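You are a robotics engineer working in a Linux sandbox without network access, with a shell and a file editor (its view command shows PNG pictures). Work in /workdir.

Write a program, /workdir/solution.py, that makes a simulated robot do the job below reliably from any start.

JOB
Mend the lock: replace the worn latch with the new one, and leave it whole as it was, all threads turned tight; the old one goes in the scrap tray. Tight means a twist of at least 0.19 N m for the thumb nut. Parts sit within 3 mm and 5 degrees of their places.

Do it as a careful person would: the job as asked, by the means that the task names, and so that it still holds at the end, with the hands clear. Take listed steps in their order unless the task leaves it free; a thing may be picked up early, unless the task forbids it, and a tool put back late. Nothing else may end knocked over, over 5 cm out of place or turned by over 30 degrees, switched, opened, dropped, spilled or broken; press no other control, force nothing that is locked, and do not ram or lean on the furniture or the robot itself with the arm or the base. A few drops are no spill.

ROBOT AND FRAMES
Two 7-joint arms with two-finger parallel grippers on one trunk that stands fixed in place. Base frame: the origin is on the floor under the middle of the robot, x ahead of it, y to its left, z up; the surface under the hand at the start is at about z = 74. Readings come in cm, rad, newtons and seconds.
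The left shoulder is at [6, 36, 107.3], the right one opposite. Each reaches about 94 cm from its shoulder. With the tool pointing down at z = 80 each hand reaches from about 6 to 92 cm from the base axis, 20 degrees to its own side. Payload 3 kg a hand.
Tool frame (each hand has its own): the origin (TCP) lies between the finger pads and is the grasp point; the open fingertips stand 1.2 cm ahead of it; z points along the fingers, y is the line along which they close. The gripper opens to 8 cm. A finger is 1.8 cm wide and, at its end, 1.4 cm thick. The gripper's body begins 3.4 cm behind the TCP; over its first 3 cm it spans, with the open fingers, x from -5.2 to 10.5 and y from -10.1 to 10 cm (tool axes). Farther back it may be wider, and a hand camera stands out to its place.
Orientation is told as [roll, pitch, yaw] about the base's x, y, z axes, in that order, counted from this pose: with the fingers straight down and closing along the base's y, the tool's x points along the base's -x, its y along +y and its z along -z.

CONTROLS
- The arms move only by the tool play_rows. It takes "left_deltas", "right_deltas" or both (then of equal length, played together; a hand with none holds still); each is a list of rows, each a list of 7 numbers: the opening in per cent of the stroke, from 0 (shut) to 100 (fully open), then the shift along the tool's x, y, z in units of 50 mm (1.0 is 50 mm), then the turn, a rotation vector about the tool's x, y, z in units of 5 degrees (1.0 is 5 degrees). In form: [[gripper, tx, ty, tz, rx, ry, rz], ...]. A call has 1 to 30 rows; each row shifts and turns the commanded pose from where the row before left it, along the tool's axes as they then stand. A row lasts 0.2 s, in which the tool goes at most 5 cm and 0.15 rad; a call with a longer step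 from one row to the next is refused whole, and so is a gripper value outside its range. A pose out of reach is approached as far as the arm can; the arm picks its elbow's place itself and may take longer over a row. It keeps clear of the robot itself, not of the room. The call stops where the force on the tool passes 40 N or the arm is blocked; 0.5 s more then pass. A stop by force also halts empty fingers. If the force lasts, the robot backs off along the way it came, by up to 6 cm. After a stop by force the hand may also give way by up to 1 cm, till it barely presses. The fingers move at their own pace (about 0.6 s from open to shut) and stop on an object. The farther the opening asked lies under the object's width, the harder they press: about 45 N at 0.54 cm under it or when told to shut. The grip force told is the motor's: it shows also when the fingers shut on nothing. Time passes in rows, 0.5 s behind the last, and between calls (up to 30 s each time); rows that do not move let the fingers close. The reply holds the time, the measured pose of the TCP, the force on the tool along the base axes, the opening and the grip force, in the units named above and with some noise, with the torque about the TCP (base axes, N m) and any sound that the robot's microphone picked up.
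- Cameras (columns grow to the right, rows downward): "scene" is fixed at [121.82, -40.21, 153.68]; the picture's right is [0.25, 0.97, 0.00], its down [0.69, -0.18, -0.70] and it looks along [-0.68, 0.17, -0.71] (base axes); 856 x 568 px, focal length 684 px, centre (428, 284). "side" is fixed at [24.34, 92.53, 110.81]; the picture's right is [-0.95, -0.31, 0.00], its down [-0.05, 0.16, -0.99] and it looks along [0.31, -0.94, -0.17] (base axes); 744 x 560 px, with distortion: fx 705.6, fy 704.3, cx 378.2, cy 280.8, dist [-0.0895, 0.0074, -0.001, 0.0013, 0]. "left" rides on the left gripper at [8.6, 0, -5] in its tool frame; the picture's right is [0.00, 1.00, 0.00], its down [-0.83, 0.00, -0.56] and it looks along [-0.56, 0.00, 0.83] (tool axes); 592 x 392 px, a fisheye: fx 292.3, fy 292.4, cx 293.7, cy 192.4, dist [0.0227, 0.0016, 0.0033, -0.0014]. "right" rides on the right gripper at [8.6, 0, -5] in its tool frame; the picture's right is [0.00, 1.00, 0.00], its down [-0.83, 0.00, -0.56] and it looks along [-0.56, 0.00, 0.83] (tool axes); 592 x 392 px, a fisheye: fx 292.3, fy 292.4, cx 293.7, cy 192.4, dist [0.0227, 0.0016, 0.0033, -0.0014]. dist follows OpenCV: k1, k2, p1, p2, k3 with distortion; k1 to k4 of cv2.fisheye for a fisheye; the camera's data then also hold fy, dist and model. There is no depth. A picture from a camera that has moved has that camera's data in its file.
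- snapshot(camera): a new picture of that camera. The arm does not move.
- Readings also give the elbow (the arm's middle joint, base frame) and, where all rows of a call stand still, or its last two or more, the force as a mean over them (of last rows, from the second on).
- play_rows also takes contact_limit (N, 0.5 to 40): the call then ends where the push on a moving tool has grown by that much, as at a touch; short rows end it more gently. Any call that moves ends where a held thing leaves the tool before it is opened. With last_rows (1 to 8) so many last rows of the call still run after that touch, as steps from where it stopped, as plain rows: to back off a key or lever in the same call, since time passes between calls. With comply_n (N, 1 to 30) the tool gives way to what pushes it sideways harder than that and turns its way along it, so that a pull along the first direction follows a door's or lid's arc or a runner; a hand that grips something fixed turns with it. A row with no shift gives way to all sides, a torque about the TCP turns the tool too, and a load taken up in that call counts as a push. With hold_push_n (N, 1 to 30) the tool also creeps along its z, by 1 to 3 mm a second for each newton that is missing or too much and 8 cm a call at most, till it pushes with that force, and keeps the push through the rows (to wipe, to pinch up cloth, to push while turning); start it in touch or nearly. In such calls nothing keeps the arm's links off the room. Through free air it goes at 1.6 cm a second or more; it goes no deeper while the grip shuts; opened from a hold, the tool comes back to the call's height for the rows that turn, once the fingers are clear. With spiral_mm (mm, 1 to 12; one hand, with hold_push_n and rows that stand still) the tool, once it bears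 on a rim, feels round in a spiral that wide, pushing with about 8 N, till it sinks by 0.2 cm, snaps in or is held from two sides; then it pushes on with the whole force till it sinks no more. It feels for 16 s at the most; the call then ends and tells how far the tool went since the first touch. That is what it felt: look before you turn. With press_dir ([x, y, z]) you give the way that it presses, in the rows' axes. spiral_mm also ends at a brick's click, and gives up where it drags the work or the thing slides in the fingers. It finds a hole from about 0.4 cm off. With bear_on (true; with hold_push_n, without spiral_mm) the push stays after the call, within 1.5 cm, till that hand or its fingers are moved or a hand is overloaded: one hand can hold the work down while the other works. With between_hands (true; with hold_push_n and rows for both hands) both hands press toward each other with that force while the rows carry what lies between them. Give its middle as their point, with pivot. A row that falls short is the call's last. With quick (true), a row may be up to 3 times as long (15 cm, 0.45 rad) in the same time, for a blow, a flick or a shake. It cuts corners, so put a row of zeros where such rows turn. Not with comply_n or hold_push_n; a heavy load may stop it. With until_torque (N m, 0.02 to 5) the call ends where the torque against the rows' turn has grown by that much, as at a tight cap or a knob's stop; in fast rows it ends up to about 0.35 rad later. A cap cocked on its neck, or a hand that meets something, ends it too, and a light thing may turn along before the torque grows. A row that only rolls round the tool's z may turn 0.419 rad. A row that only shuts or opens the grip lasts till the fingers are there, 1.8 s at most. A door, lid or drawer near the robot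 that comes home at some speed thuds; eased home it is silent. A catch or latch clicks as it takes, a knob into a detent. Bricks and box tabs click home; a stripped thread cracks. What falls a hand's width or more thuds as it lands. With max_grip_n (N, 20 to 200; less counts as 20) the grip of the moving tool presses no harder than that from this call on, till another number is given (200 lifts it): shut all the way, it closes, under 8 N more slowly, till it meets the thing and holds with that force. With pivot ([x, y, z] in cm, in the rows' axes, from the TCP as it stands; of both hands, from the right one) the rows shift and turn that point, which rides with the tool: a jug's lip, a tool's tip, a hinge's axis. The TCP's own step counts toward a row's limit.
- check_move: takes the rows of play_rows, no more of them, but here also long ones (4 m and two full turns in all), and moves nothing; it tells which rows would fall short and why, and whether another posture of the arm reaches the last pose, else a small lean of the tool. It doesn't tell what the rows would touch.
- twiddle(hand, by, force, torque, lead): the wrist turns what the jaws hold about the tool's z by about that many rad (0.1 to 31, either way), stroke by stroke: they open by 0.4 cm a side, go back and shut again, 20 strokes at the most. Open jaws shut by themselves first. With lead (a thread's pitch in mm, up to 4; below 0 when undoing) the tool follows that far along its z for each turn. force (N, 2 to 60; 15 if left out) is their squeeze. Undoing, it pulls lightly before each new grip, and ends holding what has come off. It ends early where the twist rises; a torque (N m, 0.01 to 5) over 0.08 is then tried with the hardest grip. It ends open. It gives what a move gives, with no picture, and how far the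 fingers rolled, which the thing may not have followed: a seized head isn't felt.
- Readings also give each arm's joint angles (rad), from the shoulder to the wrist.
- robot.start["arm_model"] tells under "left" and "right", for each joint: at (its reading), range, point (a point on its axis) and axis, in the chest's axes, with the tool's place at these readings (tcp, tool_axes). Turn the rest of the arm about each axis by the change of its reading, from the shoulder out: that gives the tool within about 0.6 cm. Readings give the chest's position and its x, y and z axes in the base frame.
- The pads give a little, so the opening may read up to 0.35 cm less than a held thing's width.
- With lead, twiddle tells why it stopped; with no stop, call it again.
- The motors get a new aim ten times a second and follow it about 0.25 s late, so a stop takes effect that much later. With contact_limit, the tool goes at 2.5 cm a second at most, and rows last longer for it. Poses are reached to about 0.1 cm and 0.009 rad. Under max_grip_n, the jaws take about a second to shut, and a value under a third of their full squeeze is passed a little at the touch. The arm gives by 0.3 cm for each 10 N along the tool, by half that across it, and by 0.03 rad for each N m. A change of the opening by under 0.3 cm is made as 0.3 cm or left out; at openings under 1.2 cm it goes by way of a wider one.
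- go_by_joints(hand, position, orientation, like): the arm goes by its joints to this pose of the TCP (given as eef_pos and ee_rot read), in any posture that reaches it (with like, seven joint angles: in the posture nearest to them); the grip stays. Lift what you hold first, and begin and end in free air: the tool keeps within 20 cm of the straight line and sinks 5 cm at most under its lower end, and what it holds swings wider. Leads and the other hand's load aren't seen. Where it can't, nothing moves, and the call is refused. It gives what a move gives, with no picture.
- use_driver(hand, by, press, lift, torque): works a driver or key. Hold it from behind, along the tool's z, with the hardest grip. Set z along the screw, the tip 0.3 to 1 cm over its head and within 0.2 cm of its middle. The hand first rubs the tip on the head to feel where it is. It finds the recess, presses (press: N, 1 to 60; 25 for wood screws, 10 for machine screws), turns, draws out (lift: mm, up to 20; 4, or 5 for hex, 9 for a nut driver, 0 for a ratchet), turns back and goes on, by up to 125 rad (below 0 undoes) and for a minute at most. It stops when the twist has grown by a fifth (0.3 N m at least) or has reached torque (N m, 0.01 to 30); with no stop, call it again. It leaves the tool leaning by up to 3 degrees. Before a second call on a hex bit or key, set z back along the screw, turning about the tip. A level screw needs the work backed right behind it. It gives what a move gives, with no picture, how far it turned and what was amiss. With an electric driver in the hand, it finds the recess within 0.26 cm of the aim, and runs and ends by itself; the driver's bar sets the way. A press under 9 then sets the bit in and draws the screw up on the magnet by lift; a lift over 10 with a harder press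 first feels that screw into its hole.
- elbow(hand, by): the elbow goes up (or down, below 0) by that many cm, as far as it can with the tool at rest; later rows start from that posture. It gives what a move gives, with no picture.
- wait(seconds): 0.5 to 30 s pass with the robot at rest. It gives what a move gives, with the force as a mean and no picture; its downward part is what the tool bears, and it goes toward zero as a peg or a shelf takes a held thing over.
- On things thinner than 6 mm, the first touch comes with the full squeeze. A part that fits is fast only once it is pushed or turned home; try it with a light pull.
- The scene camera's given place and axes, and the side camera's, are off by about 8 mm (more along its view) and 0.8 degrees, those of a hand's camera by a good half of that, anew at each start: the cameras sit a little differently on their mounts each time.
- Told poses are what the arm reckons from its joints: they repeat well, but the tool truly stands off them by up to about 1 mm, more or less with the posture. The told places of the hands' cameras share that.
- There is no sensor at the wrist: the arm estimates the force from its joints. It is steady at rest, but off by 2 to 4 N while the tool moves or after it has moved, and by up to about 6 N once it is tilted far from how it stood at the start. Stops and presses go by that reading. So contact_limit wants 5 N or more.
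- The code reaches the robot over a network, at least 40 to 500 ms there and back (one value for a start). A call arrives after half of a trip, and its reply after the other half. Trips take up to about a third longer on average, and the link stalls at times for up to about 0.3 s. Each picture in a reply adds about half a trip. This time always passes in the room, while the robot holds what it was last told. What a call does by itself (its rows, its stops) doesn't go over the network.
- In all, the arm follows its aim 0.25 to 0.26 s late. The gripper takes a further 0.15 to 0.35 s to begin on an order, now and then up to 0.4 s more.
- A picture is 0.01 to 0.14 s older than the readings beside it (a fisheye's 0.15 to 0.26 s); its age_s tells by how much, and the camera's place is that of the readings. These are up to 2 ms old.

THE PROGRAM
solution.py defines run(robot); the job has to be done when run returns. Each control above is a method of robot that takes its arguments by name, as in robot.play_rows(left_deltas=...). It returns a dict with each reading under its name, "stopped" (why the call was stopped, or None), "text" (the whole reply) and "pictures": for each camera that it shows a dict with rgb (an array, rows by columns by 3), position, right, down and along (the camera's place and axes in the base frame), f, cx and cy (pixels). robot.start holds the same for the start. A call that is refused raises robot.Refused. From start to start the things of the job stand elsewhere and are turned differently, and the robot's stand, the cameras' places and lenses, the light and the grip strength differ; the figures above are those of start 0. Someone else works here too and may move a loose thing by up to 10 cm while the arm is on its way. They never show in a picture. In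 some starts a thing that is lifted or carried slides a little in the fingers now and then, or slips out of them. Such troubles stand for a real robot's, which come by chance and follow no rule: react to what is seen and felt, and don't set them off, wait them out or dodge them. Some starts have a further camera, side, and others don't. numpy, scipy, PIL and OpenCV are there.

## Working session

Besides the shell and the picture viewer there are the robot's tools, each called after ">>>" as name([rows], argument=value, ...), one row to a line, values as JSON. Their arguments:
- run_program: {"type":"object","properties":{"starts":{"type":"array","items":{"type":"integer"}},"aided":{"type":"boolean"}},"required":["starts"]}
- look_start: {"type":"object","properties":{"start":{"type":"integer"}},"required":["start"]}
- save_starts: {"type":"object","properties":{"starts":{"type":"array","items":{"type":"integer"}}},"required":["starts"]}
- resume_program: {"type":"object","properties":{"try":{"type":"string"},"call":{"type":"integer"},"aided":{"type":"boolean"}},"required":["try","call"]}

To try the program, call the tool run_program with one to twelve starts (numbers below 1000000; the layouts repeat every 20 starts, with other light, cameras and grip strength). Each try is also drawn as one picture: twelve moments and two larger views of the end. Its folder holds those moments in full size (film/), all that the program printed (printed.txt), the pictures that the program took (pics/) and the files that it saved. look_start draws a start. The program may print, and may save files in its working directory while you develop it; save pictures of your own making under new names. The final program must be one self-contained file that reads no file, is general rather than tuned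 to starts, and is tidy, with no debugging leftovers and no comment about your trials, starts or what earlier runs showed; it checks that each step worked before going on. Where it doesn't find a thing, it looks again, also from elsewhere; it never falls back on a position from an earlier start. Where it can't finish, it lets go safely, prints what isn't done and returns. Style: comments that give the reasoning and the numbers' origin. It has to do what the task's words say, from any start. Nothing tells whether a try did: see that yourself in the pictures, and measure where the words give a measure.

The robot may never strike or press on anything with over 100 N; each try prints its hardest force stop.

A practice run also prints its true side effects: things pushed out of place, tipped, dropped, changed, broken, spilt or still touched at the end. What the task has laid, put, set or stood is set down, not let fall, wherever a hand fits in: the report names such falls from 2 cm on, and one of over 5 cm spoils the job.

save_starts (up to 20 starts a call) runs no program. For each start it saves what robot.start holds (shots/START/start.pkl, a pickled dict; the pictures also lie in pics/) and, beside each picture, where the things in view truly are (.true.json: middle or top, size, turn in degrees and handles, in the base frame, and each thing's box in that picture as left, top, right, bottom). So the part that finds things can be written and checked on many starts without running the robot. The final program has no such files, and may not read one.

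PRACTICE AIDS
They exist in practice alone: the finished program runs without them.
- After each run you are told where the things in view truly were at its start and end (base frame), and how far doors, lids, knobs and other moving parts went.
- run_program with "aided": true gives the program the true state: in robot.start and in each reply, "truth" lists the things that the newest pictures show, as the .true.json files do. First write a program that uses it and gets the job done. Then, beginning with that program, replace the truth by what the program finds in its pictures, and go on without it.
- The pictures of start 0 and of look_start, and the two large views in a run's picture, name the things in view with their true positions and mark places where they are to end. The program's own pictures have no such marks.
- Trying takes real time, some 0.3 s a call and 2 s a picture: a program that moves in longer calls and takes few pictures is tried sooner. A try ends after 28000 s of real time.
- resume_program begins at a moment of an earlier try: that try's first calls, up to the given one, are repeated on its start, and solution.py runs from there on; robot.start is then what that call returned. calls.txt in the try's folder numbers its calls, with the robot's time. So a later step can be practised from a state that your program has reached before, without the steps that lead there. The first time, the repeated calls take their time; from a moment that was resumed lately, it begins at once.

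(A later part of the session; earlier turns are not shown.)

```bash
cd /workdir && cat src/p6_job.py; cat src/dbg.py x_slip.py x_slip2.py; cat off2.py ed.py
```

```text
# ---------------------------------------------------------------------------
# The job
# ---------------------------------------------------------------------------

TURN = 2 * np.pi
THREAD_TURNS = 6.0   # from tight to free
TIGHT = 0.36         # N m: the 0.19 asked, 0.1 for the wrist's own friction, and a margin


# How far the tool can be tipped about its y over the table before its body or camera touch.
LEANS = (0, 0.77, -0.42)


def places_in_tray():
    """Poses for a latch at which it and the fingers on it keep 5 mm from the tray's walls."""
    fingers = np.c_[box(3.2, 0.9) + LATCH_GRASPS[0][:2, 3], np.zeros(4)]
    places = [screw(x, y, TRAY_FLOOR, rz=yaw + flip) for x, y, yaw, flip in itertools.product(
        (0, 0.7, -0.7), (0, 0.9, -0.9), (0, 0.25, -0.25, 0.5, -0.5), (0, np.pi))]
    return [T for T in places
            if (abs(put(T, np.vstack([WORN_LATCH.corners, fingers]))[:, :2]) < np.subtract(TRAY_INSIDE, 0.5)).all()]


class Job(Worker):
    """Each step makes one attempt, and is true once its result has been seen or felt."""

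    def locate(self, thing):
        """Finds a thing for the right hand, which does the fine work."""
        self.use(self.right)
        self.find(thing)
        self.use(self.right)

    def work_in(self, target, within):
        """Lowers a part into a close fit; tells whether it gets within that height of the target.
        The arm's scatter of 1 mm is about the fits' play, so a part that lands on an edge
        is stirred under a light, growing push until it is held from the side."""
        hand = self.hand
        for radius in (0.15, 0.3, None):
            height = hand.feel(raised(target, -0.4)) - 0.4
            dbg('   work in', height, (hand.pose[:2, 3] - target[:2, 3]))  #DBG
            if height < within or radius is None:
                return height < within
            ring = oval((0, 0), radius, corners=10)
            hand.play(hand.rows_through([screw(x, y, -0.15 - 0.02 * k) @ hand.pose for k, (x, y) in enumerate(ring)],
                                        0.12), contact_limit=14)
            target = pose((*hand.pose[:2, 3], target[2, 3]), target[:3, :3])

    # -- thumb nuts --

    def nut_seat(self, lock_pose, k):
        return lock_pose @ screw(*STUDS[k], COVER_TOP)

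    def height_on_stud(self, k):
        """How far over the cover the nut was seen on its stud, or None if it is elsewhere."""
        on_seat = inv(self.nut_seat(self.bench.lock.pose, k)) @ self.bench.nuts[k].pose
        if tilt(on_seat) < 0.25 and norm(on_seat[:2, 3]) < 0.4 and on_seat[2, 3] < 0.95:
            return np.clip(on_seat[2, 3], 0, PITCH * THREAD_TURNS)
        return None

    def stand_up(self, nut):
        """Brings a stray nut to the table, and as near to upright as the tool's lean allows.
        That is 68 degrees, from where it falls into its next stance: so one that lies on
        its head takes two rounds, by way of its side."""
        relief = self.bench.relief(0.5, [nut])
        axis, rim = nut.pose[:3, 2], put(nut.pose, (0, 0, NUT_RIM))
        yaws = np.arctan2(axis[1], axis[0]) + np.arange(0, TURN, np.pi / 6 if abs(axis[2]) > 0.97 else np.pi)
        places = self.bench.free_places(nut, rim, 40)
        height = 1.75   # of the TCP, for the corners of leaning fingers to clear the ground

        def options(hand, upright_poses):
            return [(self.effort(hand, nut, T @ screw(ry=lean), relief) + 0.2 * abs(lean) + 0.5 * (hand is self.left),
                     T @ screw(ry=lean)) for T in upright_poses for lean in LEANS]

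        ways = []
        for hand in (self.right, self.left):
            starts = options(hand, [tool_pose((*rim[:2], NUT.underside(nut.pose) + height), yaw) for yaw in yaws])
            ends = options(hand, [hand.at_wrist((*place, TABLE + height), wrist)
                                  for place in places for wrist in (0, 0.7, -0.7)])
            ways += [(a + b + 1.5 * tilt(end @ inv(start) @ nut.pose), hand, start, end)
                     for a, start in starts for b, end in ends]
        cost, hand, start, end = cheapest(ways, 1)[0]
        dbg('stand up', dp(nut.pose), cost, dp(end @ inv(start) @ nut.pose), attitude(start), attitude(end))  #DBG
        if np.isinf(cost):
            raise Trouble("the thumb nut is out of reach")
        self.use(hand)
        goal = NUT.resting(end @ inv(start) @ nut.pose, TABLE)
        self.pick(nut, inv(nut.pose) @ start)
        self.set_down([goal])

    def wrist_room(self, seat):
        """The wrist's angles between which the hand can turn over a stud and hit nothing."""
        centre = seat[:3, 3] + (0, 0, GRASP_HEIGHT)
        ends = []
        for limit in (WRIST[0] + 0.25, WRIST[1] - 0.15):
            angles = np.linspace(0.5 * np.sign(limit), limit, 20)
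            clear = [self.bench.intrusion(put(self.hand.at_wrist(centre, angle), BODY)) == 0 for angle in angles]
            ends.append(angles[max(0, np.cumprod(clear).sum() - 1)])
        return ends

    def roll(self, angle, position, per_row=0.4, **options):
        """Rolls the tool about its own axis while the TCP goes to the position."""
        hand = self.hand
        return hand.play(hand.rows_rolling(angle, per_row, put(inv(hand.pose), position)), **options)

    def comes_off(self):
        """A pull of 2 mm: a nut on its thread holds the hand back, with about 7 N."""
        hand = self.hand
        before = hand.pose[2, 3]
        hand.play([hand.row((0, 0, -0.2)), hand.row(), hand.row()])
        rise = hand.pose[2, 3] - before
        hand.play([hand.row((0, 0, 0.2))])
        return rise > 0.13

    def grip_nut(self, seat, height, angle):
        """Opens, rolls the wrist to the angle, and grips the nut that stands at the height."""
        hand, nut = self.hand, self.bench.nuts[0]
        target = hand.at_wrist(seat[:3, 3] + (0, 0, GRASP_HEIGHT + height), angle)
        hand.jaws(nut.width + 1.1)
        if abs(angle - hand.wrist(hand.pose)) > 0.05:
            self.roll(angle - hand.wrist(hand.pose), target[:3, 3])
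        hand.settle(target)
        hand.jaws(0)
        if abs(hand.width - nut.width) > 0.25:
            raise Trouble("the fingers did not close on the thumb nut")

    def reach_for_nut(self, k, angle):
        """Lowers the open fingers round the nut on its stud; gives the nut's seat."""
        hand = self.hand
        over = hand.at_wrist(self.bench.nuts[k].pose[:3, 3] + (0, 0, GRASP_HEIGHT), angle)
        seat = self.nut_seat(self.lock_in(self.look_from(raised(over, 7))), k)
        over[:2, 3] = seat[:2, 3]
        hand.jaws(self.bench.nuts[k].opening)
        hand.settle(raised(over, 2.5))
        if hand.feel(over) > 0.25:
            raise Trouble("the fingers met something over the thumb nut")
        return seat

    def unscrew(self, k, height):
        hand, nut = self.hand, self.bench.nuts[k]
        low, high = self.wrist_room(nut.pose)
        seat = self.reach_for_nut(k, high)
        lead = PITCH * (high - low) / TURN
        for rise in np.arange(height, 2 * THREAD_TURNS * PITCH, lead):
            self.grip_nut(seat, min(rise, THREAD_TURNS * PITCH), high)
            # 1 mm more than the lead keeps a light pull on, so that a free nut stays off the thread.
            self.roll(low - high, hand.pose[:3, 3] + (0, 0, lead + 0.1))
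            if self.comes_off():
                nut.grip, hand.holds = inv(NUT_GRASPS[0]), nut
                if hand.lift(1.5):
                    return
                hand.holds = None
        raise Trouble("the thumb nut does not come off")

    def take_nut_off(self, k):
        nut = self.bench.nuts[k]
        self.locate(nut)
        if nut.lies_flat(0):
            return True
        height = self.height_on_stud(k)
        if height is None:
            return self.stand_up(nut)
        self.unscrew(k, height)
        self.bench.lock.shape = CLOSED_LOCK
        # Between the lock and the robot it is out of the way of the other parts.
        places = self.bench.free_places(nut, self.hand.pose[:3, 3] - (10, 0, 0), 4)
        self.set_down([self.hand.at_wrist((*place, TABLE + GRASP_HEIGHT), 0) @ nut.grip for place in places])

    def start_nut(self, k):
        """Takes the nut, sets it on its stud and turns it until the thread holds; gives the
        nut's seat and how far it was turned."""
        bench, hand, nut = self.bench, self.right, self.bench.nuts[k]
        seat = self.nut_seat(bench.lock.pose, k)
        low, high = self.wrist_room(seat)
        upright = hand.at_wrist(seat[:3, 3] + (0, 0, GRASP_HEIGHT), low)
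        self.fetch(nut, [upright @ inv(grasp) for grasp in nut.grasps], [hand], nut.grasps)
        for _ in range(3):
            seat = self.nut_seat(self.lock_in(self.look_from(raised(upright, 3))), k)
            if tilt(upright @ nut.grip) > 0.1:
                raise Trouble("the thumb nut sits askew in the fingers")
            target = screw(*(seat[:3, 3] - (upright @ nut.grip)[:3, 3])) @ upright
            hand.settle(raised(target, 1.5))
            # The stud's tip is 1.2 cm over the cover, the start of its thread 0.6.
            if self.work_in(target, 0.95):
                self.roll(high - low, hand.pose[:3, 3] - (0, 0, 0.1 + PITCH * (high - low) / TURN))
                if not self.comes_off():
                    nut.pose, hand.holds = seat, None
                    return seat, high - low
            hand.lift(1.5)
        raise Trouble("the thumb nut does not take the thread")

    def tighten(self, seat, turned):
        """Turns the nut home, slowly toward the end, since a stop takes a quarter second. The
        torque reading is noisy, so tight is when three fresh grips in a row are stopped."""
        hand = self.hand
        low, high = self.wrist_room(seat)
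        stops = 0
        while stops < 3 and turned < (THREAD_TURNS + 3) * TURN:
            left = max(0, THREAD_TURNS * TURN - turned)
            if left > 2 and not stops:
                start, angle, per_row = low, min(high - low, left - 1), 0.4
            else:
                start, angle, per_row = -0.5, 1.0, 0.04
            self.grip_nut(seat, PITCH * left / TURN, start)
            end = hand.pose[:3, 3] - (0, 0, PITCH * angle / TURN)
            stops = stops + 1 if self.roll(angle, end, per_row, until_torque=TIGHT) else 0
            turned += hand.wrist(hand.pose) - start
            dbg('tighten', turned / TURN, hand.wrist(hand.pose) - start, stops)  #DBG
        hand.jaws(self.bench.nuts[0].opening)
        hand.move(raised(hand.pose, 3), step=1.5)
        return stops == 3

    def nut_height(self, seat):
        """How far a nut stands over the cover, by a touch on its top beside the hole."""
        hand = self.hand
        target = hand.at_wrist(seat[:3, 3] + (0, 0, NUT_HEIGHT + FINGERTIP), 0)
        self.travel(raised(target, 1.5))
        hand.jaws(1.3)
        height = hand.feel(raised(target, -0.5)) - 0.5
        hand.move(raised(target, 2))
        hand.jaws(STROKE)
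        dbg('nut height', height)  #DBG
        return height

    def screw_nut_on(self, k):
        nut = self.bench.nuts[k]
        self.locate(nut)
        height = self.height_on_stud(k)
        if height is not None:
            seat, turned = self.reach_for_nut(k, 0), (THREAD_TURNS - height / PITCH) * TURN
        elif nut.lies_flat(0) or nut.lies_flat(COVER_TOP):
            seat, turned = self.start_nut(k)
        else:
            return self.stand_up(nut)
        return self.tighten(seat, turned) and abs(self.nut_height(seat)) < 0.25

    # -- cover and latches --

    def lies_at(self, thing, place):
        """In its place in the lock, within two thirds of the 3 mm and 5 degrees that the job allows."""
        shift, turn = gap(thing.pose, self.bench.lock.pose @ place)
        return shift < 0.2 and turn < 0.06

    def take_cover_off(self):
        bench, cover = self.bench, self.bench.cover
        self.locate(cover)
        if cover.lies_flat(REST_TOP) or cover.lies_flat(0):
            bench.lock.shape = OPEN_LOCK
            return True
        self.locate(bench.rest)
        places = [screw(z=REST_TOP, rz=yaw) for yaw in (0, np.pi)]
        self.fetch(cover, [bench.rest.pose @ place for place in places], [self.right], cover.grasps)
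        self.set_down(places, on=bench.rest)

    def scrap_worn_latch(self):
        bench, worn = self.bench, self.bench.worn
        self.find(bench.tray)
        self.find(worn)
        corners = put(inv(bench.tray.pose) @ worn.pose, worn.shape.corners)
        if (abs(corners) < (*np.add(TRAY_INSIDE, 0.3), TRAY_TOP)).all():
            return True
        places = [place @ worn.stance for place in places_in_tray()]
        self.fetch(worn, [bench.tray.pose @ place for place in places], [self.right, self.left], worn.grasps, 0.35)
        self.set_down(places, 0.35, bench.tray)

    def insert(self, place, clear):
        """Lowers the held thing to its place in the lock and lets go, from a height at which
        it is clear of all that it has to pass."""
        hand, thing = self.hand, self.hand.holds
        for _ in range(2):
            view = self.look_from(raised(self.bench.lock.pose @ place @ inv(thing.grip), clear + 1))
            target = self.lock_in(view) @ place @ inv(thing.grip)
            if norm(attitude(target)[1]) > 0.2:
                raise Trouble(f"the {thing.name} sits askew in the fingers")
            hand.settle(raised(target, clear))
            if self.work_in(target, 0.3):
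                return self.release(thing.width + 0.7)
            hand.lift(clear)
        raise Trouble(f"the {thing.name} does not go into its place")

    def roll_over(self, latch):
        """Gives a latch on its side or back a quarter turn toward its underside, which no
        regrasp could. Pushed from the side it would only slide, so one fingertip presses on
        its head, 4 mm from the front edge, and follows the arc about the bottom edge there."""
        bench, middle = self.bench, put(latch.pose, (0, 2.8, 0.8))
        axis = put(screw(rz=heading(latch.pose)), (0, 1, 0))
        if np.cross(axis, (0, 0, 1)) @ latch.pose[:3, 2] > 0:
            axis = -axis
        forward = np.cross(axis, (0, 0, 1))
        head = put(latch.pose, latch.shape.prisms[0].corners)
        edge = np.array([*(middle + ((head - middle) @ forward).max() * forward)[:2], TABLE])
        touch = (*(edge - 0.4 * forward)[:2], head[:, 2].max())
        # It passes its balance by 47 degrees at the latest.
        arc = [put(about(edge, screw(0, 0, 0, *axis * angle)), touch) for angle in np.linspace(0, 1.0, 7)]
        tcps = np.add([*arc, arc[-1] + 1.5 * forward], (0, 0, FINGERTIP) - STROKE / 2 * forward)
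        relief = bench.relief(2.5, [latch])
        ways = [(max(self.effort(hand, latch, tool_pose(tcp, yaw), relief) for tcp in tcps), hand, yaw)
                for hand in (self.right, self.left) for yaw in heading(latch.pose) + np.pi * np.array([0.5, -0.5])]
        cost, hand, yaw = cheapest(ways, 1)[0]
        dbg('roll over', dp(latch.pose), cost, hand.side, yaw, tcps[0], tcps[-1])  #DBG
        if cost > 0.8 or head[:, 2].min() > TABLE + 0.25:   # not out in the open
            places = [screw(*place, TABLE, rz=yaw) @ latch.stance for yaw in (0, np.pi / 2, np.pi, -np.pi / 2)
                      for place in bench.free_places(latch, np.array([50, 0]), 4)]
            self.fetch(latch, places, [self.right, self.left], latch.grasps)
            return self.set_down(places)
        self.use(hand)
        path = [tool_pose(tcp, yaw) for tcp in tcps]
        self.travel(raised(path[0], 3))
        hand.settle(raised(path[0], 0.6))
        hand.feel(raised(path[0], -0.4))
        error = hand.pose[2, 3] - path[0][2, 3]
        hand.move(*(raised(T, error - 0.1) for T in path[1:]), step=0.4)
        hand.move(raised(hand.pose, 4))

    def fit_new_latch(self):
        bench, new = self.bench, self.bench.new
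        self.locate(new)
        if self.lies_at(new, LATCH_SEAT):
            return True
        if new.stance is not ROLLS[0]:
            return self.roll_over(new)
        # With the camera toward the tail, the tail and its guides are in the picture.
        self.fetch(new, [bench.lock.pose @ LATCH_SEAT], [self.right], new.grasps[:1])
        self.insert(LATCH_SEAT, 2.2)

    def put_cover_on(self):
        bench, cover, place = self.bench, self.bench.cover, screw(z=CASE_TOP)
        self.locate(cover)
        if self.lies_at(cover, place):
            bench.lock.shape = CLOSED_LOCK
            return True
        self.fetch(cover, [bench.lock.pose @ place], [self.right], cover.grasps)
        self.insert(place, 1.9)

    # -- the whole --

    def look_over(self):
        self.survey()
        bench, lock = self.bench, self.bench.lock.pose
        bench.cover.pose, bench.worn.pose = lock @ screw(z=CASE_TOP), lock @ LATCH_SEAT
        for k, nut in enumerate(bench.nuts):
            nut.pose = self.nut_seat(lock, k)
        return True

    def persist(self, step, *arguments):
        for _ in range(14):
            try:
                if step(*arguments):
                    return
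            except Trouble as trouble:
                print(f"Trouble: {trouble}.")
                dbg('TROUBLE', trouble)  #DBG
                self.let_go()
        raise Stuck("too many attempts failed")

    def do(self):
        steps = [("find the lock", self.look_over),
                 ("take the first thumb nut off", self.take_nut_off, 0),
                 ("take the second thumb nut off", self.take_nut_off, 1),
                 ("take the cover off", self.take_cover_off),
                 ("put the worn latch in the scrap tray", self.scrap_worn_latch),
                 ("fit the new latch", self.fit_new_latch),
                 ("put the cover on", self.put_cover_on),
                 ("screw the first thumb nut on", self.screw_nut_on, 0),
                 ("screw the second thumb nut on", self.screw_nut_on, 1)]
        try:
            while steps:
                dbg('STEP', steps[0][0])  #DBG
                self.persist(*steps[0][1:])
                steps.pop(0)
            print("The lock is mended.")
        except (Stuck, Trouble) as reason:
            print(f"Stopped: {reason}. Not done: {'; '.join(step[0] for step in steps)}.")
        try:
            self.travel(self.hand.parking)
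        except Trouble as trouble:
            print(f"Trouble: {trouble}.")


def run(robot):
    Job(robot).do()
import pickle as _pk, time as _tm, traceback as _tb
_LOG=[];_LOOKS=[];_T={'t':0}
def dbg(*a):
    with open('log.txt','a') as f: f.write('%6.1f '%_T['t']+' '.join(str(np.round(x,3).tolist()) if isinstance(x,(np.ndarray,np.floating,float)) else str(x) for x in a)+'\n')
def dp(T):
    if T is None: return 'None'
    tilt=np.degrees(np.arccos(min(1,T[2,2])));return '(%.2f %.2f %.2f y%.1f t%.1f)'%(*T[:3,3],np.degrees(np.arctan2(T[1,0],T[0,0])),tilt)
def dbg_play(h,rows,options):
    L=h.latest;_T['t']=L['time_s'];s=h.side;_T['n']=_T.get('n',0)+1
    snd=[l for l in L['text'].split('\n') if not l.startswith(('left','right','chest','time','stopped'))]
    dbg('  #%d'%_T['n'],s[0],len(rows),options or '',L[s+'_eef_pos'],L[s+'_ee_rot'],'F',L.get(s+'_force'),'tz',L[s+'_ft_torque'][2],'w',L[s+'_grip_width'],L[s+'_gripper_force'],'el',L[s+'_elbow'][2],'j',L[s+'_joint angles'][2],L[s+'_joint angles'][6],('STOP '+L['stopped'][:110]) if L['stopped'] else '',' '.join(snd)[:150])
def dbg_look(h,reply):
    _T['n']=_T.get('n',0)+1
    p=reply['pictures'][h.side];k=len(_LOOKS);_LOOKS.append(1)
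    _pk.dump(dict(side=h.side,tool=h.pose,width=h.width,mount=h.camera.mount,table=h.camera.table_colour,truth=reply.get('truth'),pic={**p,'rgb':cv2.imencode('.png',p['rgb'])[1]}),open('look%03d.pk'%k,'wb'))
    dbg('  #%d'%_T['n'],'LOOK',k,*['%s%s y%s t%s'%(t['name'][:5],t['centre'],t['yaw']+90,t.get('tilt')) for t in reply.get('truth') or [] if 'centre' in t and 'yaw' in t and any(n in t['name'] for n in ('latch','nut','cover','tray'))])
def dbg_chart(b):
    r=b.relief(0.5);im=np.dstack([b.bare*120,np.clip((r-TABLE)*40,0,255),(b.tall>0)*255]).astype(np.uint8)
    cv2.imwrite('chart.png',cv2.resize(im[::-1,::-1],None,fx=2,fy=2,interpolation=cv2.INTER_NEAREST))
    dbg('chart',*[t.name+dp(t.pose) for t in b.things])
_run=run
def run(robot):
    try:_run(robot)
    except Exception:
        dbg(_tb.format_exc());print(_tb.format_exc()[-700:])
def dd(D): return '[%.2f %.2f %.2f | %.1f %.1f %.1f]'%(*D[:3,3],*np.degrees(Rotation.from_matrix(D[:3,:3]).as_rotvec()))

_play=Hand.play;_S={'cur':None,'left':None,'n':{}}
def _slip_play(self,rows,**o):
    if 'rng' not in _S:_S['rng']=np.random.default_rng(int(abs(sum(self.robot.start['right_eef_pos']))*1000)+SEED)
    R=_S['rng'];t=self.holds
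    if t is not _S['cur']:
        _S['cur']=t;_S['left']=None
        if t and _S['n'].get(t.name,0)<MOST[t.name] and R.random()<.6:_S['left']=int(R.integers(3,32))
    if t and _S['left'] is not None and not o and len(rows)>4 and self.pose[2,3]>77:
        if _S['left']<len(rows)-3:
            i=_S['left'];op=100*(self.width+.9)/8;_S['n'][t.name]=_S['n'].get(t.name,0)+1
            rr=rows[:i]+[[op,*r[1:]] for r in rows[i:i+3]]+[[op,0,0,0,0,0,0]]*2
            self.holds=None;_play(self,rr);self.holds=t;dbg('DROP',t.name);_S['left']=None
            return _play(self,[self.row()])
        _S['left']-=len(rows)-3
    return _play(self,rows,**o)
Hand.play=_slip_play
SEED=0;MOST={'thumb nut':3,'cover':2,'worn latch':1,'new latch':2}
_play=Hand.play;_S={'cur':None,'left':None,'n':{}}
def _slip_play(self,rows,**o):
    if 'rng' not in _S:_S['rng']=np.random.default_rng(int(abs(sum(self.robot.start['right_eef_pos']))*1000)+SEED)
    R=_S['rng'];t=self.holds
    if t is not _S['cur']:
        _S['cur']=t;_S['left']=None
        if t and _S['n'].get(t.name,0)<MOST[t.name] and R.random()<.85:
            _S['left']=int(R.integers(5,14) if t.name=='worn latch' and R.random()<.5 else R.integers(13,27))
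    if t and _S['left'] is not None and self.opening==0:
        if _S['left']<len(rows):
            i=_S['left'];op=100*(self.width+.9)/8;_S['n'][t.name]=_S['n'].get(t.name,0)+1
            rr=rows[:i]+[[op,*r[1:]] for r in rows[i:i+3]]+[[op,0,0,0,0,0,0]]*2
            self.holds=None;_play(self,rr[:30]);self.holds=t;dbg('DROP',t.name);_S['left']=None
            return _play(self,[self.row()])
        _S['left']-=len(rows)
    return _play(self,rows,**o)
Hand.play=_slip_play
SEED=0;MOST={'thumb nut':0,'cover':2,'worn latch':2,'new latch':3}
Job.screw_nut_on=lambda self,k:True
from off import *
import glob,re
for p in ('p3_hand','p4_bench','p5_handling','p6_job'): exec(open(f'/workdir/src/{p}.py').read())
exec(''.join(l for l in open('/workdir/src/dbg.py').read().split('def dbg_play')[0].splitlines(True)[4:]))
def dd(D): return '[%.2f %.2f %.2f | %.1f %.1f %.1f]'%(*D[:3,3],*np.degrees(Rotation.from_matrix(D[:3,:3]).as_rotvec()))
def dbg(*a): print('      ',*[np.round(x,2) if isinstance(x,(float,np.ndarray)) else x for x in a])
def tr(v,name): return [(t['centre'],t['yaw']+90,t.get('tilt')) for t in v.truth if name in t['name']]
g,v,h,b,w,j=['/workdir/src/'+n+'.py' for n in ('p1_geometry','p2_vision','p3_hand','p4_bench','p5_handling','p6_job')]
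def sub(f,a,b):
    s=open(f).read();assert s.count(a)==1,(f,a,s.count(a));open(f,'w').write(s.replace(a,b))
def between(f,a,z,new):
    s=open(f).read();assert s.count(a)==1,(f,a,s.count(a));i=s.index(a);k=s.index(z,i+1) if z else len(s);open(f,'w').write(s[:i]+new+s[k:])
```

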